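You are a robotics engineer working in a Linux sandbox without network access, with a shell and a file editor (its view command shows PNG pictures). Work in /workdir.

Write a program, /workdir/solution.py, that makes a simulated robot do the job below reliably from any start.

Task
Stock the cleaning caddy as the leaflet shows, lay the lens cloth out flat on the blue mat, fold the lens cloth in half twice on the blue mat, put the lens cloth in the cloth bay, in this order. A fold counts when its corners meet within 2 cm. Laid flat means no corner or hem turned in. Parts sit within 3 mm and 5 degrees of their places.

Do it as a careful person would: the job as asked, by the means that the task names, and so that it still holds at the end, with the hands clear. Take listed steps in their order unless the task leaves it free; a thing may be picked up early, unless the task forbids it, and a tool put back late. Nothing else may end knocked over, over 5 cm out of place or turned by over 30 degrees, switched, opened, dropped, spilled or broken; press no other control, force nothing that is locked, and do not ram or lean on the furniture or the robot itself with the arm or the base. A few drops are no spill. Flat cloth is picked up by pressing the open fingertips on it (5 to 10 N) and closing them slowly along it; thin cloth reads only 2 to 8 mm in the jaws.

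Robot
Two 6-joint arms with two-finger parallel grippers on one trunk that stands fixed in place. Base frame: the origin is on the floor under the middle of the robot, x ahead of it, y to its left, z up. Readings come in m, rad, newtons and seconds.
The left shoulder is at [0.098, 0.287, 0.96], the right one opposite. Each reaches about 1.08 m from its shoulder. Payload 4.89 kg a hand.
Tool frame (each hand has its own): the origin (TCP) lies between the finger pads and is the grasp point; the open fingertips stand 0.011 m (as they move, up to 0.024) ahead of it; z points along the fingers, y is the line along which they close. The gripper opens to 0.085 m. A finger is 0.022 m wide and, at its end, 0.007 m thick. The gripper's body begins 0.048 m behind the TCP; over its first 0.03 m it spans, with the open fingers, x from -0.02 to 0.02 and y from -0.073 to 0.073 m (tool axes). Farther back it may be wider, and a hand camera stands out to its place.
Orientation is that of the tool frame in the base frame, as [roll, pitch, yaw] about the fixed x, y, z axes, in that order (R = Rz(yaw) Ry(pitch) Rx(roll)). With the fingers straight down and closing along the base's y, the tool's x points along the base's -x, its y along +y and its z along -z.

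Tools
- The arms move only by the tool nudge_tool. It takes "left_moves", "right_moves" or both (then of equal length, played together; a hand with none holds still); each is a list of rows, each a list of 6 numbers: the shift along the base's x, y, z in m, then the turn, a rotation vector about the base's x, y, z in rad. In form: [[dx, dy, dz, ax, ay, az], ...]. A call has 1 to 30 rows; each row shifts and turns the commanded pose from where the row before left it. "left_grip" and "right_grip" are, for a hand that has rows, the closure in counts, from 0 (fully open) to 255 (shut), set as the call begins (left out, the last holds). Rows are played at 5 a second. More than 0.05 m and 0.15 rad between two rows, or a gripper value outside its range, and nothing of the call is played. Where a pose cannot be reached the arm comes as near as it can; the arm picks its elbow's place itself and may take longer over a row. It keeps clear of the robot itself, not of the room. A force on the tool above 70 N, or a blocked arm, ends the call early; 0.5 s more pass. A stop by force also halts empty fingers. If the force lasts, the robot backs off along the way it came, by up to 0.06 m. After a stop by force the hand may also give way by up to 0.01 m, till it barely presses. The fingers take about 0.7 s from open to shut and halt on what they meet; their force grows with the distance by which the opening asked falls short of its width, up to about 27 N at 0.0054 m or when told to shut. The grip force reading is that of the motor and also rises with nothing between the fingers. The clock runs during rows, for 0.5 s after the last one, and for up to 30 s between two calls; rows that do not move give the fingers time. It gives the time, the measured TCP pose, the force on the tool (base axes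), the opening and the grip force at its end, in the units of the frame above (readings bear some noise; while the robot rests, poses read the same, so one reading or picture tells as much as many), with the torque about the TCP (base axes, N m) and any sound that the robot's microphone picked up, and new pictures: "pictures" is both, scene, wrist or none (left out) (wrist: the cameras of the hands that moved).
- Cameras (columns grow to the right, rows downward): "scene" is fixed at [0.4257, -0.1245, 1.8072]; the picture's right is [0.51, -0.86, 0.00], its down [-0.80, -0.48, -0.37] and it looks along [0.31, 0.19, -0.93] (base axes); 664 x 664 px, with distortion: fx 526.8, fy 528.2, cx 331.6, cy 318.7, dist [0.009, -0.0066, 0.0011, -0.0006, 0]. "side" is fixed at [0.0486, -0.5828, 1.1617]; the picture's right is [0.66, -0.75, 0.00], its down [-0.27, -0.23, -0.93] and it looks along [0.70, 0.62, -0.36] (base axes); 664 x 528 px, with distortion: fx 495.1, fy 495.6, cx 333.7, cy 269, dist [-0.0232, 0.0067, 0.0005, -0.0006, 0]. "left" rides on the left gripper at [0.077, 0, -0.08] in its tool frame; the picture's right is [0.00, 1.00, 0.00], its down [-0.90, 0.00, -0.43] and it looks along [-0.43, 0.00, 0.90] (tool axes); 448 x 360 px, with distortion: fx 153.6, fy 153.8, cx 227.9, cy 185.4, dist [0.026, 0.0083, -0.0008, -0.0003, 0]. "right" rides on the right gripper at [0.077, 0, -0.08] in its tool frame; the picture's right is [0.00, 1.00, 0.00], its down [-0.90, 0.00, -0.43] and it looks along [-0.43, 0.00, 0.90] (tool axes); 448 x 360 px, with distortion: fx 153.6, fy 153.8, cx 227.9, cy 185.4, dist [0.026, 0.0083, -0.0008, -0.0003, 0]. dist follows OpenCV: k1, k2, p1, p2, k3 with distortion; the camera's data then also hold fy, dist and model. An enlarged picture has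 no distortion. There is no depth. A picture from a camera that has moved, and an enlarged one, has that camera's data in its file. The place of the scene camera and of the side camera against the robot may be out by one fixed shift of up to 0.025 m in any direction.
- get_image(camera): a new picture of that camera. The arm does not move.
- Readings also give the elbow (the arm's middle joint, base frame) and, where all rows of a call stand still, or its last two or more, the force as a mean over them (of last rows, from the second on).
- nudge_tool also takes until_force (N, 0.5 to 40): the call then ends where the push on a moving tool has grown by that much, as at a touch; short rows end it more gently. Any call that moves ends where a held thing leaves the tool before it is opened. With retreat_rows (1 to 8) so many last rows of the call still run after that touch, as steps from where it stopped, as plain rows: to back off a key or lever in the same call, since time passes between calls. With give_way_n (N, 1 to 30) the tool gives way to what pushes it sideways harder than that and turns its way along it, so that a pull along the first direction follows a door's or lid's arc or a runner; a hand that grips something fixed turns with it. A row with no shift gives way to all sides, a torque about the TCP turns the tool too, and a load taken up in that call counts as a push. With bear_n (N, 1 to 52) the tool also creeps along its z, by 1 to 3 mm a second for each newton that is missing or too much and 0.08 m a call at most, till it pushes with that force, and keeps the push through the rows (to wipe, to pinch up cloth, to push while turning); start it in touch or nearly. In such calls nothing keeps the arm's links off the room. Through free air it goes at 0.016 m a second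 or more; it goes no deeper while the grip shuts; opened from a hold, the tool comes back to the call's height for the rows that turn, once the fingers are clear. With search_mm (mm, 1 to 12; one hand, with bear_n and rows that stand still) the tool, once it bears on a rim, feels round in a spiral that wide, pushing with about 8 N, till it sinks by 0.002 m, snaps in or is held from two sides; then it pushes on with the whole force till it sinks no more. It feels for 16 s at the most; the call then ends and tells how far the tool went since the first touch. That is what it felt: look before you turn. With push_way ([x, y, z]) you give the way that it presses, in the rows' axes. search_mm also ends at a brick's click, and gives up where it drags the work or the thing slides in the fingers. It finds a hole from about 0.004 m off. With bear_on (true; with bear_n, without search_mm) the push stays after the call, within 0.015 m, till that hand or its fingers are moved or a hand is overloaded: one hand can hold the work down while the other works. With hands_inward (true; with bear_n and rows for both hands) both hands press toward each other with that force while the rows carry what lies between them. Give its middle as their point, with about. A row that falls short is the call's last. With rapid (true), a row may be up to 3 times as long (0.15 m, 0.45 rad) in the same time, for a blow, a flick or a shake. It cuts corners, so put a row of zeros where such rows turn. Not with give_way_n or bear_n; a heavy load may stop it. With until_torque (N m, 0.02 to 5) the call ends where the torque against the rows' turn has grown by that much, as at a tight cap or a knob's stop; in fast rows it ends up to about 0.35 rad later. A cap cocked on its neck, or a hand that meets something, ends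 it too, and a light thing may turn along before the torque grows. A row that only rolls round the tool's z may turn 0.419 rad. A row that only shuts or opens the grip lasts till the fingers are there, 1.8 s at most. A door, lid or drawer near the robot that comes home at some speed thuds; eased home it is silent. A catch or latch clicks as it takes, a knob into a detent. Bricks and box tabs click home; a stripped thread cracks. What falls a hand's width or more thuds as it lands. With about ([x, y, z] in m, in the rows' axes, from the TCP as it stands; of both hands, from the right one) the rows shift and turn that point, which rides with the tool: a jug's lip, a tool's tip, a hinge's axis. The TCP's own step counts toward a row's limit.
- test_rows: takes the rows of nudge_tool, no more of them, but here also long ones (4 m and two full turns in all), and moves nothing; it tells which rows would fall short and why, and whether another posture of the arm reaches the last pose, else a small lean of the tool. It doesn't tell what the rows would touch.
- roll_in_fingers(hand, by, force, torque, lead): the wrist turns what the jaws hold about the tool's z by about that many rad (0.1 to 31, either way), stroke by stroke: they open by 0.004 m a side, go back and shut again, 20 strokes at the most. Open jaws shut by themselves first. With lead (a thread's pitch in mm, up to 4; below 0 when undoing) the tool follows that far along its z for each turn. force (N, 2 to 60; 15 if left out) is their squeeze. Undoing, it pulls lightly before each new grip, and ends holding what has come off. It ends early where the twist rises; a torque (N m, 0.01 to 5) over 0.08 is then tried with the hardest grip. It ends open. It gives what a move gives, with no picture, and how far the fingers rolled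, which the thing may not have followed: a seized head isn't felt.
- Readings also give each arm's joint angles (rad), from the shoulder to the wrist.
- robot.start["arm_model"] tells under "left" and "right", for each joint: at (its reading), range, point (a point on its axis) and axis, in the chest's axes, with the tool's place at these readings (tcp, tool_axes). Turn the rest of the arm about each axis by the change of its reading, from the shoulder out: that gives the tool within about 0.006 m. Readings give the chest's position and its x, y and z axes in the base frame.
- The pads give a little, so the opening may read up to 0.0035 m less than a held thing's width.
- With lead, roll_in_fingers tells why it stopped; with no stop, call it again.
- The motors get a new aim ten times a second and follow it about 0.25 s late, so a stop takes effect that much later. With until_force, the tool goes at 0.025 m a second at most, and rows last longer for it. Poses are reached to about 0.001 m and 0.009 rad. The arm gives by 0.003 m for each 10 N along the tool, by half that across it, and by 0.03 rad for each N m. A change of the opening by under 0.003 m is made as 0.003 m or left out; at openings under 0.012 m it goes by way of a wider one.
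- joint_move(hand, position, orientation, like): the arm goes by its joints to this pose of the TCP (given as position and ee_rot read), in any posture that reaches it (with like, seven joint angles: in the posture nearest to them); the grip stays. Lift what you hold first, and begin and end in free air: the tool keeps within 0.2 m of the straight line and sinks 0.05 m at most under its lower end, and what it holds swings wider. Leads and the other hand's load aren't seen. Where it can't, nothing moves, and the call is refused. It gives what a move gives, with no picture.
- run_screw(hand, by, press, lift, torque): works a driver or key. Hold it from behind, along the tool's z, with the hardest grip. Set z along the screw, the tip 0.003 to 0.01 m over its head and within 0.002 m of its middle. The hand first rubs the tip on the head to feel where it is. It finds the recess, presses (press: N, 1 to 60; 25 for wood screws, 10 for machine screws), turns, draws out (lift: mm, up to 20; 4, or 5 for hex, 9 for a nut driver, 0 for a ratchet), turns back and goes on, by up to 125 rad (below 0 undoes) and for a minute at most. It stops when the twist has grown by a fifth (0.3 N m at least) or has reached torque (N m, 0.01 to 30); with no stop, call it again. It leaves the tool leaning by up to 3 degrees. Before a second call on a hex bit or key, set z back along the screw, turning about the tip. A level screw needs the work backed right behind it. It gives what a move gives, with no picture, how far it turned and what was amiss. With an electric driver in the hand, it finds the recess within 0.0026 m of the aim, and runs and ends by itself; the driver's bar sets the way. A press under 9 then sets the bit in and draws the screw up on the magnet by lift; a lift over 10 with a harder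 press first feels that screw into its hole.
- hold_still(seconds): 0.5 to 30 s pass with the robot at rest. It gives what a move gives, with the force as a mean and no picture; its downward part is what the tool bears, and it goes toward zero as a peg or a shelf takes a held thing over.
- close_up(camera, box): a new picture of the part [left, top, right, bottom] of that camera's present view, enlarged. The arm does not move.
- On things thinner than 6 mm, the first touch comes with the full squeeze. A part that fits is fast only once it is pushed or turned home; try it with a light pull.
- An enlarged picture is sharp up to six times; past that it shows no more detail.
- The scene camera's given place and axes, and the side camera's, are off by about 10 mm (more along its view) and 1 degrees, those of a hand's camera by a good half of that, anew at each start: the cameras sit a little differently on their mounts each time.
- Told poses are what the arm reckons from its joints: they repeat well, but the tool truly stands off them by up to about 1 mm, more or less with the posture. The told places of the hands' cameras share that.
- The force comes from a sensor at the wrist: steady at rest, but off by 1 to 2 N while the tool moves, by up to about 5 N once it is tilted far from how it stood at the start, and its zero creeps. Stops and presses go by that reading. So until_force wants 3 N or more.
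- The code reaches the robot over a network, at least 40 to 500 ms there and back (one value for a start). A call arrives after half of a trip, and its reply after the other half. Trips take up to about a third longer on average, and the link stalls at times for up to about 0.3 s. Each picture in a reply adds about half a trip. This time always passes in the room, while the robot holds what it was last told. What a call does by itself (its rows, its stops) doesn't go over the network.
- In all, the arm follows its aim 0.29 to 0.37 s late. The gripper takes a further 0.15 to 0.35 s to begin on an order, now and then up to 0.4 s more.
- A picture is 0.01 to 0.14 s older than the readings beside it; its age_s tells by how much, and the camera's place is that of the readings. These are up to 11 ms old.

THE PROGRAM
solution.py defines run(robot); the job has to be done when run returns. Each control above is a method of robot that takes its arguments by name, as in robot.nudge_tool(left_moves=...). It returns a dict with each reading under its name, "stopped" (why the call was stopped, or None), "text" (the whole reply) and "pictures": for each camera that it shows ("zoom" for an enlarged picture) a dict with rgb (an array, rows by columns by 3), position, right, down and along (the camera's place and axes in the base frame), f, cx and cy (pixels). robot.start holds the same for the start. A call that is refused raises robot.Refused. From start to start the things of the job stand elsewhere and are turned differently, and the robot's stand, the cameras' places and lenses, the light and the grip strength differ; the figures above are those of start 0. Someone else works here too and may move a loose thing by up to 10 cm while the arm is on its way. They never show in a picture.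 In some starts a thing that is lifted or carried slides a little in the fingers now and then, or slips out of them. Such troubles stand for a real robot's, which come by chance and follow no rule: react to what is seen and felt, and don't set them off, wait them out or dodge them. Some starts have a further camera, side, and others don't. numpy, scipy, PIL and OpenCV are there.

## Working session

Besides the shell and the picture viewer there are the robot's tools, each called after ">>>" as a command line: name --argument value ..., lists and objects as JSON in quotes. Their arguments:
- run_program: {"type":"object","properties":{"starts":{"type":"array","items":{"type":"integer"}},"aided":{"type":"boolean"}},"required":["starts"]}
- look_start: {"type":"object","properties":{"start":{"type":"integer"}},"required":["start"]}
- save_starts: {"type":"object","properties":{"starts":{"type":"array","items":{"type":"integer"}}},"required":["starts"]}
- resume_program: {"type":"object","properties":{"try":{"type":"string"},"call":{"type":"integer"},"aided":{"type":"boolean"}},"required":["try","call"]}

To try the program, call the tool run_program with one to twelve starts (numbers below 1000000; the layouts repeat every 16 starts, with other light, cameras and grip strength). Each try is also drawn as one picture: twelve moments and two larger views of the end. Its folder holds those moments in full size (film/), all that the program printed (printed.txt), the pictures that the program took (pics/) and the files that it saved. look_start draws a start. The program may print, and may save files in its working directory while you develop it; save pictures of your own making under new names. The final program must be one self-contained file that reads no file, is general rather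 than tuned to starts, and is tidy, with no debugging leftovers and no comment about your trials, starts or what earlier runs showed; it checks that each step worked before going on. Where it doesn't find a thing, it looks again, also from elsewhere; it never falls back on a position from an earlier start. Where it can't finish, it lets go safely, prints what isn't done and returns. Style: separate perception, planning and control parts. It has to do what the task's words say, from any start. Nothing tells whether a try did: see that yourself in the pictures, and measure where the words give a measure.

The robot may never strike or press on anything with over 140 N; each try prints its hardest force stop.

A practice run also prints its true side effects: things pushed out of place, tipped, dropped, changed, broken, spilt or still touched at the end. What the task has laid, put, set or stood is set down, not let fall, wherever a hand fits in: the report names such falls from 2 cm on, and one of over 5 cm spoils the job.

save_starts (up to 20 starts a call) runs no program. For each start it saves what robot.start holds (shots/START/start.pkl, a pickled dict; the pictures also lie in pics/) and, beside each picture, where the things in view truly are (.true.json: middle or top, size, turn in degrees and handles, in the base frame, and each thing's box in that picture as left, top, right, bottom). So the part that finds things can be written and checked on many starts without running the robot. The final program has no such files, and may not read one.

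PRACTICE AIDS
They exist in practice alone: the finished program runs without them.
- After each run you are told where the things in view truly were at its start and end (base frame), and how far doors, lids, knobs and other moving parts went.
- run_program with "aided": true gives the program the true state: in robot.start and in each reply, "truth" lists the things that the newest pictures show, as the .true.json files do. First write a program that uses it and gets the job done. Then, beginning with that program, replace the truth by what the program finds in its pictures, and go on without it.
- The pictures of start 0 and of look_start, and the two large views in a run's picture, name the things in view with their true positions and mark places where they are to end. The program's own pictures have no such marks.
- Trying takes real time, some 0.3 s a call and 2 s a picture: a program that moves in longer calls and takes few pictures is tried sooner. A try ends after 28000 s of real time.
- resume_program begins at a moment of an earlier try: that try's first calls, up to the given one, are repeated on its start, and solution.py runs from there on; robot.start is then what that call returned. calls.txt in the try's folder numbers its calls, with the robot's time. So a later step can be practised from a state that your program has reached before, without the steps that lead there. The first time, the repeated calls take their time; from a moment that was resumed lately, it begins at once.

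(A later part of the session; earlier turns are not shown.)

```bash
cd /workdir && cat src/a_head.py src/b_things.py src/c_geom.py src/h_cloth.py src/m_arm.py
```

```text
"""Stock the cleaning caddy, lay the lens cloth flat, fold it twice and put it in the cloth bay.

The file has five parts: the things of the job, geometry, perception, planning, and control with the job's steps.
"""
from dataclasses import dataclass, field, replace
from functools import cache, cached_property, partial
from itertools import product

import cv2
import numpy as np
from scipy.ndimage import maximum_filter1d, uniform_filter1d
from scipy.optimize import least_squares
from scipy.sparse import csgraph, csr_matrix
from scipy.spatial.transform import Rotation

# ---------------------------------------------------------------- the robot and the things of the job

HANDS = ("left", "right")
SIDE = {"left": 1, "right": -1}
UPPER_ARM, FOREARM = 0.425, 0.392
STROKE = 0.085          # the widest opening of the jaws
FINGER = 0.022          # a finger's width
TIP = 0.023             # the shut fingertips, ahead of the TCP
PAD_END = 0.0095        # the end of an open pad's face, ahead of the TCP
MOUNT_ERROR = {"scene": [0.015, 0.015, 0.02] + [0.015] * 3,
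               "left": [0.005] * 3 + [0.008] * 3,
               "right": [0.005] * 3 + [0.008] * 3}

BENCH_HEIGHT = 0.74     # a first guess; the height that counts is measured
MAT = 0.38
MAT_THICKNESS = 0.002
LEAFLET = [(x, y, 0.3) for x in (0.235, 0.4) for y in (-0.3, 0.3)]    # its room behind the mat
CLOTH = 0.30
CLOTH_THICKNESS = 0.0025

CADDY = (0.20, 0.33)    # its own y runs from the cloth bay to the wells
CADDY_HEIGHT = 0.030
BAY = (0.192, 0.1895)
BAY_MIDDLE = -0.0663
BAY_FLOOR = 0.004
WELL_DEPTH = 0.025


@dataclass(frozen=True)
class Kind:
    """A part for the caddy. Its shape is a stack of convex pieces, each a colour and rings of (height, radius)."""
    name: str
    well: tuple             # its place in the caddy's frame, as the leaflet shows it
    pieces: tuple
    grip_height: float      # of the fingertips over its foot
    grip_width: float
    length: float = 0.0     # of a box, along its own y; the radii are then half its thickness

    @property
    def height(self):
        return self.pieces[-1][1][-1][0]

    @property
    def radius(self):
        return max(radius for _, rings in self.pieces for _, radius in rings)


def bottle(colour):
    return ((colour, ((0, 0.018), (0.029, 0.018))), ("white", ((0.029, 0.018), (0.060, 0.018))),
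            (colour, ((0.060, 0.018), (0.064, 0.018), (0.075, 0.010))), ("white", ((0.075, 0.010), (0.091, 0.0097))))


KINDS = (   # in the leaflet's order
    Kind("air blower", (0.064, 0.131), (
        ("red", ((0.006, 0.018), (0.015, 0.022), (0.028, 0.024), (0.048, 0.024), (0.060, 0.0225), (0.074, 0.0155),
                 (0.0835, 0.006))), ("black", ((0.0835, 0.004), (0.122, 0.0015)))), 0.086, 0.007),
    Kind("rinse bottle", (0.0, 0.133), bottle("white"), 0.036, 0.036),
    Kind("lens cleaner bottle", (-0.066, 0.133), bottle("blue"), 0.036, 0.036),
    Kind("loupe", (0.028, 0.071), (
        ("black", ((0, 0.021), (0.030, 0.021), (0.038, 0.016))), ("black", ((0.038, 0.016), (0.0545, 0.0158))),
        ("glass", ((0.0545, 0.0115), (0.055, 0.0115)))), 0.036, 0.032),
    Kind("lens brush", (-0.024, 0.071), (
        ("orange", ((0, 0.012), (0.051, 0.012), (0.060, 0.009))), ("metal", ((0.060, 0.009), (0.070, 0.009))),
        ("grey", ((0.070, 0.009), (0.088, 0.012), (0.094, 0.0105)))), 0.034, 0.024),
    Kind("swab tube", (-0.072, 0.071), (
        ("green", ((0, 0.015), (0.030, 0.015))), ("white", ((0.030, 0.015), (0.062, 0.015))),
        ("green", ((0.062, 0.015), (0.070, 0.015))), ("white", ((0.070, 0.0155), (0.084, 0.0153)))), 0.046, 0.031),
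    Kind("lens tissue pack", (0.0783, 0.0645), (("purple", ((0, 0.011), (0.072, 0.011))),), 0.040, 0.022, 0.056),
)


# ---------------------------------------------------------------- geometry

AHEAD, LEFT, UP = np.eye(3)


def turn(vector):
    return Rotation.from_rotvec(np.asarray(vector, float)).as_matrix()


def about_z(angle):
    c, s = np.cos(angle), np.sin(angle)
    return np.array([[c, -s, 0.0], [s, c, 0.0], [0.0, 0.0, 1.0]])


def heading(angle):
    return np.array([np.cos(angle), np.sin(angle), 0.0])


def bearing(vector):
    return np.arctan2(vector[1], vector[0])


def wrap(angle, half=np.pi):
    return (angle + half) % (2 * half) - half


def norm(vector):
    return np.linalg.norm(vector, axis=-1)


def unit(vector):
    vector = np.asarray(vector, float)
    return vector / np.maximum(norm(vector), 1e-12)[..., None]


def at(point, z):
    """The point's x and y at height z."""
    return np.array([point[0], point[1], z])


def placed(points, pose, z=0.0):
    """Points of a thing's own frame in the base frame; pose is (x, y, yaw)."""
    return np.asarray(points, float) @ about_z(pose[2]).T + [pose[0], pose[1], z]


def local(points, pose, z=0.0):
    return (np.asarray(points, float) - [pose[0], pose[1], z]) @ about_z(pose[2])


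def circle(x, y, radius, z, count):
    angles = np.arange(count) * 2 * np.pi / count
    return np.column_stack([x + radius * np.cos(angles), y + radius * np.sin(angles), np.full(count, z)])


def rectangle(x, y, size, z):
    return np.array([[x + i * size[0] / 2, y + j * size[1] / 2, z] for i, j in ((-1, -1), (1, -1), (1, 1), (-1, 1))])


def along_outline(corners, step):
    """Points spread along a closed polygon, and its direction at each."""
    points, directions = [], []
    for a, b in zip(corners, np.roll(corners, -1, axis=0)):
        count = max(1, int(round(norm(b - a) / step)))
        points.append(a + np.outer((np.arange(count) + 0.5) / count, b - a))
        directions.append(np.tile(unit(b - a), (count, 1)))
    return np.vstack(points), np.vstack(directions)

# ---------------------------------------------------------------- perception: the cloth

class Plan:
    """A view laid out on a level plane, a millimetre a cell; rows run along x and columns along y."""
    CELL = 0.001

    def __init__(self, view, middle, radius):
        steps = np.arange(-radius, radius, self.CELL)
        self.origin = middle - [radius, radius, 0]
        pixels = view.pixel(middle + np.stack(np.meshgrid(steps, steps, [0], indexing="ij"), axis=-1)[:, :, 0])
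        self.rgb = view.sample(pixels) * view.shows(pixels)[..., None]

    def points(self, cells):
        return self.origin + self.CELL * np.column_stack([cells, np.zeros(len(cells))])


def yellow(rgb):
    red, green, blue = np.moveaxis(cv2.GaussianBlur(rgb, (0, 0), 1.0), -1, 0)
    return ((np.minimum(red, green) - blue) / (red + green + blue + 20) > 0.15) & (green > 0.68 * red)


def evenly(outline, step):
    """A closed outline, smoothed, counter-clockwise and with its points one step apart."""
    outline = uniform_filter1d(outline, 3, axis=0, mode="wrap")
    if np.cross(outline, np.roll(outline, -1, axis=0))[:, 2].sum() < 0:
        outline = outline[::-1]
    closed = np.vstack([outline, outline[:1]])
    lengths = np.r_[0, np.cumsum(norm(np.diff(closed, axis=0)))]
    return np.column_stack([np.interp(np.arange(0, lengths[-1], step), lengths, c) for c in closed.T])


def side_axes(side):
    """The directions along a side of the cloth, counter-clockwise, and across it into the cloth."""
    along = unit(side[-len(side) // 6] - side[len(side) // 6])
    return along, np.cross(UP, along)


@dataclass
class Corner:
    """A sharp place of the cloth's outline."""
    point: np.ndarray
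    inward: float       # the direction that halves it
    angle: float
    notch: float        # how sharply the outline bends in beside it, as it does where one layer lies across another
    side: int           # 1 if the notch follows it counter-clockwise round the cloth, else -1
    unfolded: np.ndarray    # the shift that would take it back over the next edge, if that is the fold of its flap

    @property
    def turned(self):
        return self.notch > 0.6


class Cloth:
    """The cloth as it shows from above: its outline, and the lines of shade that folds draw on it."""
    STEP = 0.002

    def __init__(self, plan, cells):
        self.outline = evenly(plan.points(cells), self.STEP)
        mask = cv2.fillPoly(np.zeros(plan.rgb.shape[:2], np.uint8), [cells[:, ::-1].astype(np.int32)], 1)
        self.middle = plan.points(np.argwhere(mask)).mean(axis=0)
        self.spread = mask.sum() * plan.CELL ** 2 / CLOTH ** 2
        inner = cv2.erode(mask, np.ones((5, 5), np.uint8)).astype(np.float32)
        light = np.log(plan.rgb[..., :2].mean(axis=-1) + 10).astype(np.float32) * inner
        fine, coarse = (cv2.GaussianBlur(light, (0, 0), size) / (cv2.GaussianBlur(inner, (0, 0), size) + 1e-6) for size in (2, 12))
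        self.shade = (coarse - fine) * inner
        self.folds = plan.points(np.argwhere(self.shade > 0.07))

    def bends(self, length):
        """How far the outline turns at each point, over a length to either side; above 0 at a corner, below at a notch."""
        count = round(length / self.STEP)
        before, after = self.outline - np.roll(self.outline, count, axis=0), np.roll(self.outline, -count, axis=0) - self.outline
        return wrap(bearing(after.T) - bearing(before.T))

    def at(self, index):
        return np.take(self.outline, index, axis=0, mode="wrap")

    @cached_property
    def tips(self):
        """The outline's sharp places, as indices."""
        bends = self.bends(0.01)
        return np.flatnonzero((bends > 0.8) & (bends == maximum_filter1d(bends, 11, mode="wrap")))

    def corner(self, index):
        bends = self.bends(0.008)
        runs = {side: 1 + ((side * (self.tips - index) - 1) % len(self.outline)).min() for side in (1, -1)}
        notches = {side: -np.take(bends, index + side * np.arange(min(runs[side], 13)), mode="wrap").min() for side in runs}
        side = max(notches, key=notches.get)
        point, end = self.at(index), index - side * min(runs[-side], 75)
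        across = np.cross(UP, unit(self.at(end - side * 40) - self.at(end - side * 5)))
        before, after = (unit(self.at(index + k * 5) - self.at(index + k)) for k in (-1, 1))
        return Corner(point, bearing(before + after), np.arccos(before @ after), notches[side], side,
                      2 * across * ((self.at(end - side * 5) - point) @ across))

    @cached_property
    def corners(self):
        """The four points of the outline that span the most, as indices in the outline's order."""
        hull = np.sort(cv2.convexHull(self.outline[:, :2].astype(np.float32), returnPoints=False)[:, 0])
        points = self.outline[hull]
        ways = points[None] - points[:, None]
        areas = np.cross(ways[:, :, None], ways[:, None])[..., 2]
        a, b = np.unravel_index(np.ptp(areas, axis=2).argmax(), ways.shape[:2])
        return np.sort(hull[[a, b, areas[a, b].argmin(), areas[a, b].argmax()]])

    @cached_property
    def sides(self):
        """The outline from each of the four corners to the next."""
        ends = [*self.corners, self.corners[0] + len(self.outline)]
        return [self.at(range(a, b + 1)) for a, b in zip(ends, ends[1:])]

    def side(self, direction):
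        """The side that faces a direction."""
        return max(self.sides, key=lambda side: side.mean(axis=0) @ direction)

    def bulge(self, direction):
        """How far the middle of that side stands out from the line between its corners."""
        side = self.side(direction)
        return (side[len(side) // 2] - (side[0] + side[-1]) / 2) @ direction

    @cached_property
    def size(self):
        """The short and the long side of the smallest rectangle round it."""
        return np.sort(cv2.minAreaRect(self.outline[:, :2].astype(np.float32))[1])

    @property
    def flat(self):
        return self.spread > 0.9 and len(self.folds) < 300 and min(norm(side[0] - side[-1]) for side in self.sides) > 0.275

    def folded(self, times):
        """Whether the outline is that of the cloth folded in half so many times."""
        excess = self.size - CLOTH / np.array([2, times])
        return -0.02 < excess.min() and excess.max() < 0.026 and self.spread * CLOTH ** 2 > 0.8 * self.size.prod()

    def unmoved(self, view, point):
        """Whether another view shows the cloth's edge near a point at the same place."""
        inward = np.cross(UP, unit(np.roll(self.outline, -3, axis=0) - np.roll(self.outline, 3, axis=0)))
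        near, seen = norm(self.outline - point) < 0.06, yellow(view.rgb)
        inner, outer = (np.clip(view.pixel((self.outline + offset * inward)[near]), 0, view.size - 1).astype(int) for offset in (0.012, -0.015))
        log('   unmoved %.2f %.2f'%(seen[inner[:, 1], inner[:, 0]].mean(), seen[outer[:, 1], outer[:, 0]].mean()))
        return seen[inner[:, 1], inner[:, 0]].mean() - seen[outer[:, 1], outer[:, 0]].mean() > 0.25

    def edge(self, point, direction):
        """Where the way from a point along a direction last leaves the cloth."""
        offsets = self.outline - point
        aside = abs(offsets @ np.cross(UP, direction))
        return point + direction * (offsets @ direction)[aside <= max(self.STEP, aside.min())].max()

    def corner_near(self, guess, way, outward):
        """Where the edges that face `way` and `outward` meet, at the corner nearest to a guess."""
        near = self.outline[np.argsort(norm(self.outline - guess))[:70]]
        tip = near[(near @ (way + outward)).argmax()]
        beside = self.edge(tip - way * 0.025 - outward * 0.03, outward)
        return self.edge(beside - outward * 0.02, way) + outward * 0.02

    def ends(self, direction):
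        """The two corners of the side that faces a direction, counter-clockwise."""
        side = self.side(direction)
        along, inward = side_axes(side)
        return [self.corner_near(side[0], -inward, -along), self.corner_near(side[-1], -inward, along)]


def find_cloth(view, z):
    """The largest yellow patch that a view shows, taken to lie at a height, or None."""
    patches = blobs(yellow(view.rgb), 150)
    if not patches:
        return None
    points = view.on_plane(patches[0], z)
    plan = Plan(view, (points.min(axis=0) + points.max(axis=0)) / 2, min(0.3, np.ptp(points, axis=0).max() / 2 + 0.02))
    patches = blobs(yellow(plan.rgb), 1500)
    return Cloth(plan, patches[0][:, ::-1]) if patches else None


def find_corners(views, z):
    """The corners of the cloth that show in both of two views, each at its own height."""
    seen = []
    for view in views:
        cloth = find_cloth(view, z)
        seen.append([cloth.corner(index) for index in cloth.tips if view.shows(view.pixel(cloth.at(index)), 10)] if cloth else [])
    corners = []
    for a, b in product(*seen):
        rays = np.column_stack([views[0].place - a.point, b.point - views[1].place])
        shares = np.linalg.lstsq(rays, b.point - a.point, rcond=None)[0]
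        point = a.point + shares[0] * rays[:, 0]
        miss = norm(rays @ shares - b.point + a.point)
        if miss < 0.004 and abs(wrap(a.inward - b.inward)) < 0.5 and -0.02 < point[2] - z < 0.05:
            corners.append(replace(max(a, b, key=lambda corner: corner.notch), point=point,
                                   inward=a.inward + wrap(b.inward - a.inward) / 2, angle=(a.angle + b.angle) / 2))
    return corners


# ---------------------------------------------------------------- planning: poses and reach

FINGERS_DOWN = np.diag([-1.0, 1.0, -1.0])


@dataclass
class Pose:
    """A hand's pose: fingers down, turned by yaw (0: closing along y, camera toward the robot), then leant."""
    position: np.ndarray
    yaw: float
    lean: np.ndarray = field(default_factory=lambda: np.zeros(3))

    @property
    def axes(self):
        return turn(self.lean) @ about_z(self.yaw) @ FINGERS_DOWN

    @property
    def tip(self):
        return self.position + TIP * self.axes[:, 2]

    def shifted(self, shift):
        return Pose(self.position + shift, self.yaw, self.lean)

    def raised(self, height):
        return self.shifted(UP * height)

    def toward(self, other, share):
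        return Pose(self.position + share * (other.position - self.position),
                    self.yaw + share * (other.yaw - self.yaw), self.lean + share * (other.lean - self.lean))


def leaning(direction, angle):
    """The lean that tips the hand's body toward a direction."""
    return np.cross(UP, unit(direction)) * angle


def arm_root(hand):
    return np.array([0.06, 0.42 * SIDE[hand], 0.96])


def arm_bearing(hand, point):
    """The direction of the arm's plane when its wrist stands over the point."""
    way = (np.asarray(point)[:2] - arm_root(hand)[:2])
    return bearing(way) + SIDE[hand] * np.arcsin(min(1.0, 0.134 / norm(way)))


def usable_yaw(hand, point, yaw):
    """The same turn of the hand, counted from the middle of the wrist's range."""
    middle = arm_bearing(hand, point)
    return middle + wrap(yaw - middle)


def wrist_joints(hand, pose):
    """The forearm's end, the two wrist joints after it, and the direction of the arm's plane."""
    fingers = pose.axes[:, 2]
    second = pose.position - 0.242 * fingers
    plane = heading(arm_bearing(hand, second))
    across = np.cross(UP, plane)
    first = second - 0.1 * unit(np.cross(fingers, across))
    return first + 0.134 * SIDE[hand] * across, first, second, plane


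def stretch(hand, pose):
    """How far the arm is stretched in a pose: 1 with a straight elbow."""
    return norm(wrist_joints(hand, pose)[0] - arm_root(hand)) / (UPPER_ARM + FOREARM)


def arm_balls(hand, pose):
    """Middles and radii of balls that fill the arm from the elbow to the fingers."""
    end, first, second, plane = wrist_joints(hand, pose)
    way = end - arm_root(hand)
    length = norm(way)
    along = min(UPPER_ARM, (UPPER_ARM ** 2 - FOREARM ** 2 + length ** 2) / (2 * length))
    elbow = arm_root(hand) + unit(way) * along + np.cross(unit(way), np.cross(UP, plane)) * np.sqrt(UPPER_ARM ** 2 - along ** 2)
    x, y, z = pose.axes.T
    links = ((elbow, end, 0.05), (end, first + 0.1 * (first - end), 0.05), (first, second + 0.2 * (second - first), 0.05),
             (second, pose.position - 0.1 * z, 0.045), (pose.position - 0.07 * z - 0.05 * y, pose.position - 0.07 * z + 0.05 * y, 0.025),
             (pose.position - 0.08 * z, pose.position - 0.08 * z + 0.08 * x, 0.03))
    return np.vstack([np.linspace(a, b, 6) for a, b, _ in links]), np.repeat([radius for _, _, radius in links], 6)


def arms_apart(poses):
    """The gap between the two arms in these poses."""
    (left, left_radii), (right, right_radii) = (arm_balls(hand, poses[hand]) for hand in HANDS)
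    return (norm(left[:, None] - right) - left_radii[:, None] - right_radii).min()


def order_of_going(starts, goals):
    """Which hands go at a time, so that the arms keep clear of each other on the way to their goals."""
    def merit(order):
        poses, gaps = dict(starts), [0.01]
        for hands in order:
            gaps += [arms_apart({**poses, **{hand: starts[hand].toward(goals[hand], share) for hand in hands}})
                     for share in np.linspace(0.05, 0.95, 19)]
            poses.update({hand: goals[hand] for hand in hands})
        return min(gaps) - 0.001 * len(order)

    singly = [(hand,) for hand in goals]
    return max(([tuple(goals)], singly, singly[::-1]), key=merit)


def overwound(hand, pose):
    """How far a pose's yaw lies beyond the wrist's range."""
    roll = pose.yaw - bearing(wrist_joints(hand, pose)[3])
    return roll - np.clip(roll, -2.98, 2.98)


def in_reach(hand, pose):
    return stretch(hand, pose) < 0.975 and not overwound(hand, pose)


def tips_at(hand, tip, yaw, lean=(0.0, 0.0, 0.0), level=False):
    """The pose with the shut fingertips at a point, leant back only as far as the arm's reach demands.

    With `level` the added lean keeps both fingertips at one height.
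    """
    back = arm_bearing(hand, tip)
    if level:
        back += wrap(yaw - back, np.pi / 2)
    for angle in np.arange(0, 1.45, 0.02):
        pose = Pose(np.asarray(tip, float), yaw, np.asarray(lean, float) + leaning(-heading(back), angle))
        pose = pose.shifted(-TIP * pose.axes[:, 2])
        if stretch(hand, pose) < 0.975:
            break
    return pose


def tip_setback(opening):
    """How far the fingertips stand behind their shut place at this opening."""
    return 0.011 * (opening / STROKE) ** 2.7


def parked(hand):
    return Pose(np.array([0.42, 0.5 * SIDE[hand], 1.05]), 0.0)
```

```bash
cd /workdir && cat src/t_stock.py; cat dev/dbg.py dev/cb.py dev/ck.py dev/e32.py; cat build.sh
```

```text
# ---------------------------------------------------------------- the job: getting to know the bench

DOWN = [0.0, 0.0, -1.0]


class Bench:
    """What is known of the things on the bench, and the looks that bring it up to date."""

    def __init__(self, body):
        self.body = body
        self.mat = None
        self.edge = None
        self.caddy = None
        self.loose = {}
        self.stocked = []
        self.fallen = set()
        self.heap = np.zeros((0, 3))

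    @property
    def height(self):
        return self.mat[3] - MAT_THICKNESS

    def point(self, x, y, z=0.0):
        """A point given from the middle of the mat."""
        return placed([x, y, z], self.mat, self.mat[3])

    def on_bench(self, point):
        x, y, _ = local(point, self.mat)
        return -0.25 < x < 0.3 and abs(y) < 0.8

    def obstacles(self, without=None):
        parts = [*self.loose.values(), *map(self.caddy.seated, self.stocked)]
        return [part for part in parts if part.kind is not without]

    def floor(self, point):
        """The height of the bench or the mat at a point."""
        return self.mat[3] if abs(local(point, self.mat)[:2]).max() < MAT / 2 else self.height

    def relief(self, without=None):
        shapes = [points for part in self.obstacles(without) for _, points in part.pieces()]
        shapes += [placed(rectangle(0, 0, (MAT, MAT), 0), self.mat, self.mat[3]), placed(LEAFLET, self.mat, self.height),
                   placed(rectangle(0, 0, CADDY, 0), self.caddy.pose, self.caddy.top), self.heap]
        return Relief(self.mat, filter(len, shapes))

    def free_spots(self, near, relief):
        """Level places with room round them, the nearest to a point first."""
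        spots = [self.point(x, y) for x in np.arange(-0.1, 0.11, 0.025) for y in np.arange(-0.1, 0.56, 0.025)
                 if abs(y - MAT / 2) > 0.03]
        spots = [at(spot, self.floor(spot)) for spot in spots
                 if relief.lack(np.vstack([circle(*spot[:2], radius, spot[2] + 0.003, 24) for radius in (0.02, 0.045, 0.07)])) < 0]
        return sorted(spots, key=lambda spot: norm(spot - near))

    def measure(self):
        """Find the mat, and from it and the fingers how the cameras truly sit."""
        body = self.body
        for _ in range(3):
            body.park()
            self.mat = find_mat(body.view("scene"))
            if self.mat is None:
                continue
            views = [body.view("scene", self.point(0, 0), 0.3)]
            for x, y, z, yaw in ((-0.12, 0.22, 0.26, -1.4), (-0.1, 0.17, 0.22, 0.0), (-0.1, 0.14, 0.22, 1.4)):
                body.move({hand: [Pose(self.point(x, SIDE[hand] * y, z), SIDE[hand] * yaw)] for hand in HANDS},
                          {hand: STROKE for hand in HANDS}, rest=1)
                views += [body.view(hand) for hand in HANDS]
            if calibrate(views, self.mat, body.mounts) > 0.12:
                self.edge = find_bench_edge(views[0], self.mat); log('edge',self.edge)
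                return
        raise Trouble("the blue mat was not found")

    def look_for_caddy(self):
        body = self.body
        body.park()
        for attempt in range(3):
            rough = search_caddy(body.view("scene"), self.point(0, -0.25), (0.22, 0.45), self.mat[3] + CADDY_HEIGHT - 0.001, self.stocked)
            caddy = fit_caddy(rough, body.view("scene", rough.point(0, 0), 0.22), 0.004, self.stocked)
            if caddy.score > 0.7:
                self.caddy = caddy
                return
            view = self.look_down("right", self.point(-0.1, -0.2 * attempt))
            caddy = search_caddy(view, self.point(0, -0.25), (0.22, 0.45), rough.top, self.stocked)
            body.park()
            if caddy.score > 0.6:
                self.caddy = caddy
                return
        raise Trouble("the caddy was not found")

    def look_down(self, hand, point, yaw=np.pi * 0.9):
        """A hand's picture of the bench round a point, from high above it."""
        self.body.move({hand: [tips_at(hand, at(point, self.height + 0.25), SIDE[hand] * -yaw)]}, {hand: STROKE}, rest=1)
        return self.body.view(hand)

    def check_caddy(self, view):
        """Bring the caddy's pose up to date from a hand's view; tells whether it was seen."""
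        caddy = fit_caddy(self.caddy, view, 0.008, self.stocked)
        if caddy.score < 0.45:
            caddy = search_caddy(view, self.caddy.pose, (0.13, 0.13), self.caddy.top, self.stocked)
        if caddy.score >= 0.45:
            self.caddy = caddy
        return caddy.score >= 0.45

    def look_for_parts(self):
        """Find all parts that are not in their wells: by the scene camera, then from the hand."""
        body = self.body
        body.park()
        self.loose = {}
        for look in (lambda: body.view("scene", self.point(-0.02, 0.4), 0.3),
                     lambda: body.view("scene", self.point(0, 0), 0.3),
                     lambda: self.look_down("left", self.point(-0.1, 0.15)),
                     lambda: self.look_down("left", self.point(-0.1, 0.45)),
                     lambda: self.look_down("left", self.point(0.0, 0.3), 0.0)):
            view = look()
            self.find_parts([kind for kind in KINDS if kind not in self.stocked and kind not in self.loose], view)
            if len(self.loose) + len(self.stocked) == len(KINDS):
                return

    def find_parts(self, kinds, view):
        """Search a view for parts, the plainest first, each keeping the others off its place."""
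        for kind in sorted(kinds, key=lambda kind: (kind in self.fallen, sum(colour == "white" for colour, _ in kind.pieces))):
            others = self.obstacles(kind)

            def free(spot, in_caddy):
                return (self.on_bench(spot) and (caddy_gap(self.caddy.pose, spot[None]) < 0) == in_caddy
                        and all(part.distance(at(spot, part.middle[2])) > 0.008 for part in others))

            ways = [(self.height, False, False)]
            if kind in self.fallen:
                ways += [(self.height, False, True), *product((self.caddy.top, self.caddy.top - WELL_DEPTH), [True], (False, True))]
            parts = [search(kind, view, floor, partial(free, in_caddy=in_caddy), lying) for floor, in_caddy, lying in ways]
            part = min(filter(None, parts), key=worst_last, default=None)
            if part and part.score > SURE:
                beside = caddy_gap(self.caddy.pose, part.middle[None]) > 0
                self.loose[kind] = replace(part, foot=part.foot + UP * beside * (self.floor(part.middle) - self.height))
                err(self.loose[kind],'found')

    def look_for_heap(self):
        view = self.body.view("scene")
        outlines = blobs(view.likeness("yellow") > 0.6, 300)
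        if outlines:
            self.heap = view.on_plane(outlines[0], self.height + 0.008) + UP * 0.008


# ---------------------------------------------------------------- the job: stocking the caddy

def at_height(pose, z):
    return pose.raised(z - pose.position[2])


def move_caddy(body, bench, goal, slack):
    """Take the caddy with the right hand and bring it to a pose: the empty one is lifted, the full one is drawn."""
    def plan():
        found = plan_drag("right", bench.caddy, caddy_route(bench.caddy.pose, goal, bench.mat), bench.stocked, bench.obstacles())
        if found is None:
            raise Trouble("no grip on the caddy is free")
        return found

    for _ in range(8):
        before = bench.caddy
        if norm((before.pose - goal)[:2]) < slack and abs(wrap(before.pose[2] - goal[2])) < 5 * slack:
            return
        (first, *_), _, opening = plan()
        body.move({"right": [tips_at("right", first.tip + UP * 0.13, first.yaw, first.lean)]}, {"right": opening}, rest=1)
        if bench.check_caddy(body.view("right")) and norm((bench.caddy.pose - before.pose)[:2]) < 0.01:
            poses, width, opening = plan()
            body.move({"right": [poses[0].raised(0.03)]}, {"right": opening}, step=0.03)
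            if not body.move({"right": poses[:1]}, until_force=8):
                body.jaws({"right": 0.0})
                if abs(body.opening("right") - width) < 0.005:
                    lift = 0.012 if not bench.stocked else 0.001 if bench.floor(before.point(0, 0)) > bench.height else 0.006
                    body.move({"right": [poses[0].raised(lift)]}, step=0.006)
                    log('lifted',body.force('right'),body.readings['right_wrist_torque'],CLOCK)
                    body.move({"right": [pose.raised(lift) for pose in poses[1:]]}, step=0.032, spin=0.13, until_force=20)
                    log('dragged',body.force('right'),body.readings['right_wrist_torque'],body.opening('right'),CLOCK)
                    body.move({"right": [at_height(body.pose("right"), poses[0].position[2] + 0.001)]}, until_force=9)
                body.jaws({"right": opening})
            body.move({"right": [body.pose("right").raised(0.03)]})
        bench.look_for_caddy()
        cad(bench,'after drag',goal)
    raise Trouble("the caddy could not be brought to its place")


class Grasp:
    """A part in the left hand, watched by that hand's camera."""

    def __init__(self, body, part):
        self.body, self.kind = body, part.kind
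        state = body.state("left")
        self.part = replace(part, foot=part.foot - state.axes[:, 1] * part.in_frame(state).middle[1])
        self.held = self.part.in_frame(state)
        self.first_view = self.look()

    def look(self):
        return self.body.view("left", self.body.tip("left"), 0.07)

    def holds(self):
        """Whether the part is still in the fingers; finds how it sits there."""
        if self.body.opening("left") < 0.0015:
            return False
        self.held = slippage(self.part, self.first_view, self.look())
        err(replace(self.held.carried(self.body.state('left')),score=self.held.score),'  held %.1f deg %s'%(np.degrees(np.arccos(min(1,self.held.carried(self.body.state('left')).axes[2,2]))),(self.held.middle-self.part.in_frame(self.first_view.hand).middle).round(3)))
        return self.held.score > 0.3

    def let_go(self, play):
        """Open a little and rise clear of the part."""
        body = self.body
        body.jaws({"left": body.opening("left") + 2 * play})
        top = self.held.carried(body.state("left")).middle[2] + self.kind.height / 2
        body.move({"left": [body.pose("left").raised(max(0.03, top + 0.02 - body.tip("left")[2]))]}, step=0.03, rest=1)


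def hover_over(body, bench, pose, opening):
    """Go over all that stands on the bench to a place above a pose."""
    ceiling = max(0.1 + bench.height, *(part.middle[2] + part.kind.height / 2 for part in bench.obstacles())) + 0.025
    way = [tips_at("left", at(p.tip, max(ceiling, p.tip[2])), p.yaw, p.lean) for p in (body.pose("left"), pose)]
    return body.move({"left": way}, {"left": opening}, rest=1)


def take_part(body, bench, kind):
    """Grip a part with the left hand. Gives the grasp and the hand's turn at the well, or None if it was not there."""
    part, obstacles = bench.loose[kind], bench.obstacles(kind)
    if part.upright:
        plan = plan_transfer("left", part, bench.caddy.seated(kind), obstacles)
    else:
        plan = plan_pick_up("left", part, obstacles, bench.relief(kind))
    if plan is None:
        raise Trouble(f"the {kind.name} or its well is out of reach")
    opening = plan.width + 0.014
    hover_over(body, bench, plan.grip if part.upright else Pose(part.middle, plan.grip.yaw), opening if part.upright else STROKE)
    seen = locate(part, body.view("left", part.middle, 0.075), 0.012)
    err(seen,'seen'); log('  plan',plan.grip.yaw,pitch_of(plan.grip),plan.put_yaw,hand_clearance(plan.grip,opening,obstacles))
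    if seen.score < SURE:
        bench.fallen.add(kind)
        return None
    turning = seen.axes @ part.axes.T
    grip = Pose(seen.foot + turning @ (plan.grip.position - part.foot), plan.grip.yaw + bearing(turning[:, 0]), turning @ plan.grip.lean)
    way = [at_height(grip, body.pose("left").position[2] - 0.012), grip]
    if kind in bench.fallen:
        body.move({"left": way[:1]}, {"left": opening})
        body.move({"left": way[1:]}, until_force=6)
    else:
        body.move({"left": way}, step=0.025)
    body.jaws({"left": 0.0})
    log('  grip',body.opening('left'),plan.width,body.readings['left_finger_force'],body.force('left'),body.pose('left').position-grip.position)
    if abs(body.opening("left") - plan.width) > 0.005 or norm(body.pose("left").position - grip.position) > 0.008:
        body.jaws({"left": opening})
        body.move({"left": way[:1]}, step=0.03)
        return None
    del bench.loose[kind]
    return Grasp(body, seen), plan.put_yaw


def carry(body, bench, grasp, goal):
    """Bring the held part over the pose that `goal` gives for it, with a look at it before the caddy and at the end."""
    for _ in range(4):
        held, relief = grasp.held, bench.relief()
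        way = carry_way("left", held, body.opening("left"), body.pose("left"), goal(held), relief)
        apart = [caddy_gap(bench.caddy.pose, pose.position[None]) > 0.07 for pose in way]
        leg = way[:apart.index(False)] if apart[1] and not apart[-1] else way
        log('  way',[int(1000*(held.carried(p).middle[2]-held.kind.height/2-bench.height)) for p in leg])
        stopped = body.move({"left": leg}, step=0.03, rest=1)
        if not grasp.holds():
            return False
        if not stopped and leg is way and norm(goal(grasp.held).position - goal(held).position) < 0.01:
            return True
    return False


def set_down(body, bench, grasp):
    """Put the held part on a free place of the bench."""
    relief, now = bench.relief(), body.pose("left")
    spots = bench.free_spots(now.position, relief)

    def goal(held):
        return plan_set_down("left", held, now, spots, relief) or at_height(now, bench.height + 0.03)

    log('  set down',goal(grasp.held))
    carry(body, bench, grasp, goal)
    put_down_here(body, bench, grasp)


def put_down_here(body, bench, grasp):
    if body.opening("left") > 0.0015:
        body.move({"left": [at_height(body.pose("left"), bench.height + 0.015)]}, until_force=4)
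    grasp.let_go(0.007)
    bench.fallen.add(grasp.kind)


def put_part(body, bench, grasp, yaw):
    """Carry the held part to its well and stand it in; tells whether it went home."""
    kind = grasp.kind

    def home(held):
        turning = wrap(bench.caddy.pose[2] + np.pi / 2 - yaw, np.pi / 2) if kind.length else 0.0
        return standing_up(held, bench.caddy.seated(kind).foot, yaw + turning)

    def short():
        return body.pose("left").position[2] - home(grasp.held).position[2]

    for _ in range(2):
        if not carry(body, bench, grasp, home):
            put_down_here(body, bench, grasp)
            return False
        bench.check_caddy(body.view("left"))
        cad(bench,'  wrist')
        goal = home(grasp.held)
        if hand_clearance(goal, body.opening("left") + 0.008, bench.obstacles()) < 0:
            break
        body.move({"left": [at_height(goal, body.pose("left").position[2] - 0.005), goal.raised(WELL_DEPTH + 0.008)]}, step=0.015)
        body.move({"left": [goal.raised(-0.005)]}, until_force=6)
        log('  depth left',body.pose('left').position-goal.position,body.force('left'))
        if short() > WELL_DEPTH - 0.006:
            body.stay(["left"], 3, bear_n=8, search_mm=6, push_way=DOWN)
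            log('  searched',body.pose('left').position-goal.position,body.force('left'))
        if short() < WELL_DEPTH - 0.006:
            felt_home = abs(short()) < 0.004 and grasp.holds() and abs(short()) < 0.004
            grasp.let_go(0.004)
            seat = bench.caddy.seated(kind)
            seen = locate(seat, body.view("left", seat.middle, 0.075), 0.004)
            err(seen,'  seated %s'%felt_home)
            if seen.score > (0.25 if felt_home else 0.4):
                bench.stocked.append(kind)
                return True
            bench.fallen.add(kind)
            return False
        body.move({"left": [body.pose("left").raised(HEADROOM)]}, step=0.01)
    set_down(body, bench, grasp)
    return False


def stock_part(body, bench, kind):
    for _ in range(9):
        part = bench.loose.get(kind)
        if part and part.upright and norm(part.foot - bench.caddy.seated(kind).foot) < 0.004:
            bench.stocked.append(bench.loose.pop(kind).kind)
            return
        taken = part and take_part(body, bench, kind)
        if taken and taken[1] is None:
            set_down(body, bench, taken[0])
        elif taken and put_part(body, bench, *taken):
            return
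        elif not part:
            bench.fallen.add(kind)
        log('AGAIN',kind.name)
        bench.look_for_caddy()
        bench.look_for_parts()
    raise Trouble(f"the {kind.name} is not in its well")


def stock_caddy(body, bench):
    """Bring the caddy within the left hand's reach, stock it, and draw it off the mat."""
    bench.look_for_caddy()
    bench.look_for_heap()
    bench.look_for_parts()
    occupied = np.vstack([bench.heap] + [part.ring(0, part.kind.radius) for part in bench.loose.values()])
    move_caddy(body, bench, stocking_place(bench.mat, occupied), 0.02)
    for kind in KINDS:
        stock_part(body, bench, kind)
    bench.look_for_caddy()
    move_caddy(body, bench, np.array([*bench.point(-0.04, -0.4)[:2], bench.mat[2] - np.pi / 2]), 0.025)


import builtins, os, pickle, time
np.set_printoptions(precision=4, suppress=True, linewidth=170)
_log=open('log.txt','w')
def log(*a): builtins.print(*a,file=_log,flush=True)
def variant(): return int(os.getcwd().split('start')[-1].split('_')[0])//16
TRUTH={}; CLOCK=[0,0]
class Spy:
    def __init__(s,r): s._r=r; s.start=r.start; s.Refused=r.Refused; s._n(r.start)
    limit=staticmethod(lambda x:0)
    def _n(s,x):
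        for t in x.get('truth') or []: TRUTH[t['name']]=t
        if 'clock' in x: CLOCK[0]=x['clock']
        if x.get('stopped') and 'as much as was asked' not in x['stopped']: log('   [%d %.0f] stopped:'%(CLOCK[1],CLOCK[0]),x['stopped'][:100])
        s.limit(x)
        s.text=x.get('text','')
        if 'short' in s.text and not x.get('stopped'): log('   [%d] text:'%CLOCK[1],s.text[:400].replace('\n',' '))
        return x
    def __getattr__(s,n):
        f=getattr(s._r,n)
        def g(**k): CLOCK[1]+=1; return s._n(f(**k))
        return g
def own(): return np.array(TRUTH['lens cloth']['own_corners'])
def cl(tag=''):
    t=TRUTH['lens cloth']; log('[%d %.0f]'%(CLOCK[1],CLOCK[0]),tag,'cloth',t['own_corners'],t.get('lies_open'),t.get('top_z'))
def save(name,v): cv2.imwrite(name+'.png',v.rgb[:,:,::-1].astype(np.uint8))
def topview(v,P,rad,z=0.744,n=500):
    a=np.linspace(rad,-rad,n); X,Y=np.meshgrid(P[0]+a,P[1]+a,indexing='ij')
    return v.sample(v.pixel(np.stack([X,Y,X*0+z],-1))).astype(np.uint8)
def top(b,name,P,rad=0.25):
    v=b.view('scene',P,rad*1.2); cl(name); cv2.imwrite(name+'.png',topview(v,P,rad)[:,:,::-1])
def wz(b,name,h='left'): save(name,b.view(h,b.tip(h),0.05))
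def err(p,tag):
    t=TRUTH[p.kind.name]; log('[%d %.0f]'%(CLOCK[1],CLOCK[0]),tag,p.kind.name,'%.2f'%p.score,np.round((p.foot+p.axes[:,2]*p.kind.height/2-t['centre'])*1000,1),'tilt',t['tilt'])
def cad(b,tag,goal=None):
    t=TRUTH['cleaning caddy']; c=b.caddy
    log('[%d %.0f]'%(CLOCK[1],CLOCK[0]),tag,'caddy %.2f'%c.score,c.pose,'top %.4f'%c.top,'err',np.round((c.pose[:2]-t['centre'][:2])*1000,1),round(np.degrees(c.pose[2])-t['yaw'],1),goal)
VIEWS=[]
_view=Body.view
def _v(self,camera,*a):
    v=_view(self,camera,*a); VIEWS.append((CLOCK[1],camera,v,dict(TRUTH))); return v
Body.view=_v
def dump(bench=None):
    out=[dict(call=c,camera=k,rgb=v.rgb.astype(np.uint8),position=v.told_place,right=v.told_axes[:,0],down=v.told_axes[:,1],along=v.told_axes[:,2],f=v.focal[0],fy=v.focal[1],cx=v.centre[0]+.5,cy=v.centre[1]+.5,dist=v.dist,mount=v.mount,hand=v.hand and (v.hand.position,v.hand.axes,v.hand.opening),truth=t) for c,k,v,t in VIEWS]
    pickle.dump(dict(views=out,mat=bench and bench.mat),open('views.pkl','wb'))
def level(bench): return bench.mat[3]+CLOTH_THICKNESS
NS=[0]
def look(b,bench,tag,z=None,M=None):
    b.park(); z=z or level(bench)
    c=find_cloth(b.view('scene'),z); v=b.view('scene',c.middle,0.26); c=find_cloth(v,z); cl(tag)
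    K=c.outline[c.corners]; T=own()
    log('   spread %.3f'%c.spread,'chords',np.array([norm(s[0]-s[-1]) for s in c.sides]),'rect',np.round(cv2.minAreaRect(c.outline[:,:2].astype(np.float32))[1],3),'folds',len(c.folds),'gaps',np.round([norm(T[i]-T[j])*1000 for i,j in ((0,3),(1,2),(0,1),(2,3),(0,2),(1,3))]),'err',np.array([norm((T-k)[:,:2]).min() for k in K])*1000)
    M=bench.point(0,0) if M is None else M; im=topview(v,M,0.25).copy()
    for k in T: cv2.circle(im,(int((M[1]+.25-k[1])*1000),int((M[0]+.25-k[0])*1000)),4,(255,0,0),1)
    NS[0]+=1; cv2.imwrite('t%d%s.png'%(NS[0],tag),im[:,:,::-1]); return c
def rise(b,d=np.zeros(3)): b.move({h:[b.pose(h).shifted(d*0.01+UP*0.03),tips_at(h,b.tip(h)+UP*0.09,b.pose(h).yaw,b.pose(h).lean)] for h in HANDS},step=0.02)
def spots(c,side,inside,aside):
    out=[]
    for k,e in ((side[0],unit(side[-1]-side[0])),(side[-1],unit(side[0]-side[-1]))):
        n=np.cross(UP,unit(side[-1]-side[0]))
        p=c.edge(k+e*0.03+n*max(inside,0.02),-e)+e*aside
        out.append(c.edge(p,-n)+n*inside)
    return out
def side_toward(c,d): return max(c.sides,key=lambda s:s.mean(0)@d)
def wpic(b,h,tag,r=0.05):
    NS[0]+=1; save('w%d%s'%(NS[0],tag),b.view(h,b.tip(h),r))
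def peek(b,tag,P,rad=0.25,z=0.745):
    v=b.view('scene',at(P,z),rad*1.1); cl(tag); im=topview(v,P,rad,z).copy()
    for j,k in enumerate(own()): cv2.putText(im,'ABCD'[j],(int((P[1]+rad-k[1])*250/rad)-4,int((P[0]+rad-k[0])*250/rad)+4),0,0.4,(255,0,0),1)
    NS[0]+=1; cv2.imwrite('t%d%s.png'%(NS[0],tag),im[:,:,::-1]); return v
def setup(robot,clear=True,caddy=False):
    robot=Spy(robot); b=Body(robot); bench=Bench(b); M=TRUTH['blue mat']['top']; bench.mat=np.array([M[0],M[1],0,M[2]])
    b.move({'right':[parked('right')],'left':[Pose(np.array([0.55,0.45,1.0]),0.0)]},step=0.14,rapid=True); b.view('scene')
    if clear:
        ps=[TRUTH[k.name] for k in KINDS if k.name in TRUTH and TRUTH[k.name]['centre'][1]<own()[0][1]+0.07]
        for t in sorted(ps,key=lambda t:t['centre'][0]):
            P=np.array(t['centre']); P[2]-=0.024*('blower' in t['name']); y=wrap(np.radians(t['yaw'])+np.pi/2,np.pi/2) if 'tissue' in t['name'] else 0.0
            p=tips_at('left',at(P,P[2]+0.003),y); b.move({'left':[p.raised(0.12),p.raised(0.1),p]},{'left':0.065},step=0.12,spin=0.4,rapid=True); b.jaws({'left':0})
            b.move({'left':[p.raised(0.13),Pose(np.array([0.48,P[1]+0.05,0.93]),y)]},step=0.14,rapid=True); b.jaws({'left':0.065})
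    return b,bench,int(os.getcwd().split('start')[-1])
PAR={}
def cors(cs,views):
    T=own(); log('[%d %.0f] corners'%(CLOCK[1],CLOCK[0]))
    for c in cs:
        j=norm(T-c.point).argmin(); log('    ',c.point,'in %.0f ang %.0f notch %.2f side %d'%(np.degrees(c.inward),np.degrees(c.angle),c.notch,c.side),c.unfolded[:2],'ABCD'[j],np.round((c.point-T[j])*1000,1) if norm(c.point-T[j])<0.02 else '')

def shot(bench,c):
    v=VIEWS[-1][2]; T=own(); NS[0]+=1
    tag='r1' if c.spread>0.7 else 'f1' if c.folded(1) else ('f2' if bench.caddy is None or caddy_gap(bench.caddy.pose,c.middle[None])>0 else 're') if c.folded(2) else 'x'
    cl(tag); log('   spread %.3f'%c.spread,'chords',np.array([norm(s[0]-s[-1]) for s in c.sides]),'size',c.size,'folds',len(c.folds),'gaps',np.round([norm(T[i]-T[j])*1000 for i,j in ((0,3),(1,2),(0,1),(2,3),(0,2),(1,3))]),'bulge %.3f %.3f'%(c.bulge(-AHEAD),c.bulge(AHEAD)))
    M=c.middle; r=0.24 if c.size[1]>0.2 else 0.13; im=topview(v,M,r).copy()
    for j,k in enumerate(T): cv2.circle(im,(int((M[1]+r-k[1])*250/r),int((M[0]+r-k[0])*250/r)),4,((255,0,0),(0,160,0),(0,0,0),(255,0,255))[j],1)
    cv2.imwrite('t%d%s.png'%(NS[0],tag),im[:,:,::-1])
def gaps(tag):
    T=own(); f=lambda v:'(%3.0f %3.0f %3.0f)'%tuple(v*1000); D=norm(T[:,None]-T)
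    if D.max()>0.2: log('GAP %-4s'%tag,'D-A',f(T[3]-T[0]),'C-B',f(T[2]-T[1]))
    else: log('GAP %-4s'%tag,'rel B: C',f(T[2]-T[1]),'D',f(T[3]-T[1]),'A',f(T[0]-T[1]),'zB %.0f'%(T[1,2]*1000-742),'max xy %.0f xyz %.0f'%(norm((T[:,None]-T)[...,:2]).max()*1000,D.max()*1000))
def plog(b,hands):
    b.robot.get_image(camera=list(hands)[-1]); T=own()
    log('PINCH',[b.opening(h) for h in hands],*['ABCD'[j]+h[0]+str(np.round((T[j]-b.tip(h))*1000).astype(int)) for h in hands for j in range(4) if norm(T[j]-b.tip(h))<0.06])
def shot(bench,c):
    v=VIEWS[-1][2]; T=own(); NS[0]+=1
    tag='r1' if c.spread>0.7 else 'f1' if c.folded(1) else 'f2' if c.size[1]<0.21 else 'x'
    log('[%d %.0f]'%(CLOCK[1],CLOCK[0]),tag,'spread %.3f'%c.spread,'open',TRUTH['lens cloth'].get('lies_open'),'chords',np.array([norm(s[0]-s[-1]) for s in c.sides]).round(3),'size',c.size.round(3),'folds',len(c.folds),'flat',c.flat)
    if tag!='x': gaps(tag)
    M=c.middle; r=0.24 if tag in('r1','x') else 0.18 if tag=='f1' else 0.11; im=topview(v,M,r).copy()
    for j,k in enumerate(T): cv2.circle(im,(int((M[1]+r-k[1])*250/r),int((M[0]+r-k[0])*250/r)),4,((255,0,0),(0,160,0),(0,0,0),(255,0,255))[j],1)
    cv2.imwrite('t%d%s.png'%(NS[0],tag),im[:,:,::-1])
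BASE=dict(corner={'left':(0.019,0.003,0.0016),'right':(0.012,0.006,0.0012)},x1=0.138,reach1=(0.008,0.019),dx1=0.0,h1=0.015,
  aside2=(0.015,0.015),z2=0.0,dx2=-0.002,th2=1.0,reach2=0.004,t2=0.3,top2=0.112,h2=0.006,rel2=0.05,
  th=0.8,ins=0.02,w3=0.035,end3=0.055,t3=0.3,aside3=(0.016,0.034),drag3=0.0,h3=0.014,rel3=0.028)
def transfer(bench,c,o):
    PAR.update(o); b=bench.body; top=scoop_up(bench,c)
    if top:
        b.view('right'); gaps('hang')
        end=replace(top,middle=bench.point(-0.1,local(top.middle,bench.mat)[1],CLOTH_THICKNESS),angle=np.pi/2,tilt=-PAR['t3'])
        if lay_down(b,top,end,-AHEAD,0.13,PAR['h3'],PAR['drag3']): let_go(b,HANDS,opening=PAR['rel3'])
    put_cloth_down(bench); return survey_cloth(bench,3)
T0={}; TA=dict(drag3=0.025); TB=dict(drag3=0.025,t3=0.7,ins=0.012); TC=dict(drag3=0.0,t3=0.7,ins=0.03,w3=0.04)
VAR={1:({},[T0,TA]),17:(dict(x1=0.134),[TA,T0]),33:(dict(h2=0.012),[TB,TC]),49:(dict(rel2=0.03,t2=0.0),[TC,TB]),
     14:(dict(x1=0.141,reach2=0.008),[TA,TB]),30:(dict(t2=0.6),[T0,TC]),46:(dict(h1=0.011,reach1=(0.004,0.015)),[TB,T0]),2:({},[TA,TC]),18:(dict(h2=0.012,rel2=0.07),[TC,TA]),
     62:(dict(skip=1),[]),12:(dict(skip=1),[]),11:(dict(skip=1),[])}
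def run(robot):
    b,bench,n=setup(robot); PAR.update(BASE); o,ts=VAR[n]; PAR.update(o); log(VAR[n])
    try:
        bench.measure()
        def limit(v):
            if CLOCK[0]>340: raise Trouble('time')
        Spy.limit=staticmethod(limit)
        c=fold_twice(bench)
        for o in ts:
            if c.size[1]<0.21: c=transfer(bench,c,o)
    except Trouble as e: log('TROUBLE',e)
    finally: dump(bench)
#!/bin/bash
# build.sh [extra dev files]: concatenates src and the extras
cd /workdir; cat src/*.py > lib.py; cat lib.py "$@" > solution.py
```

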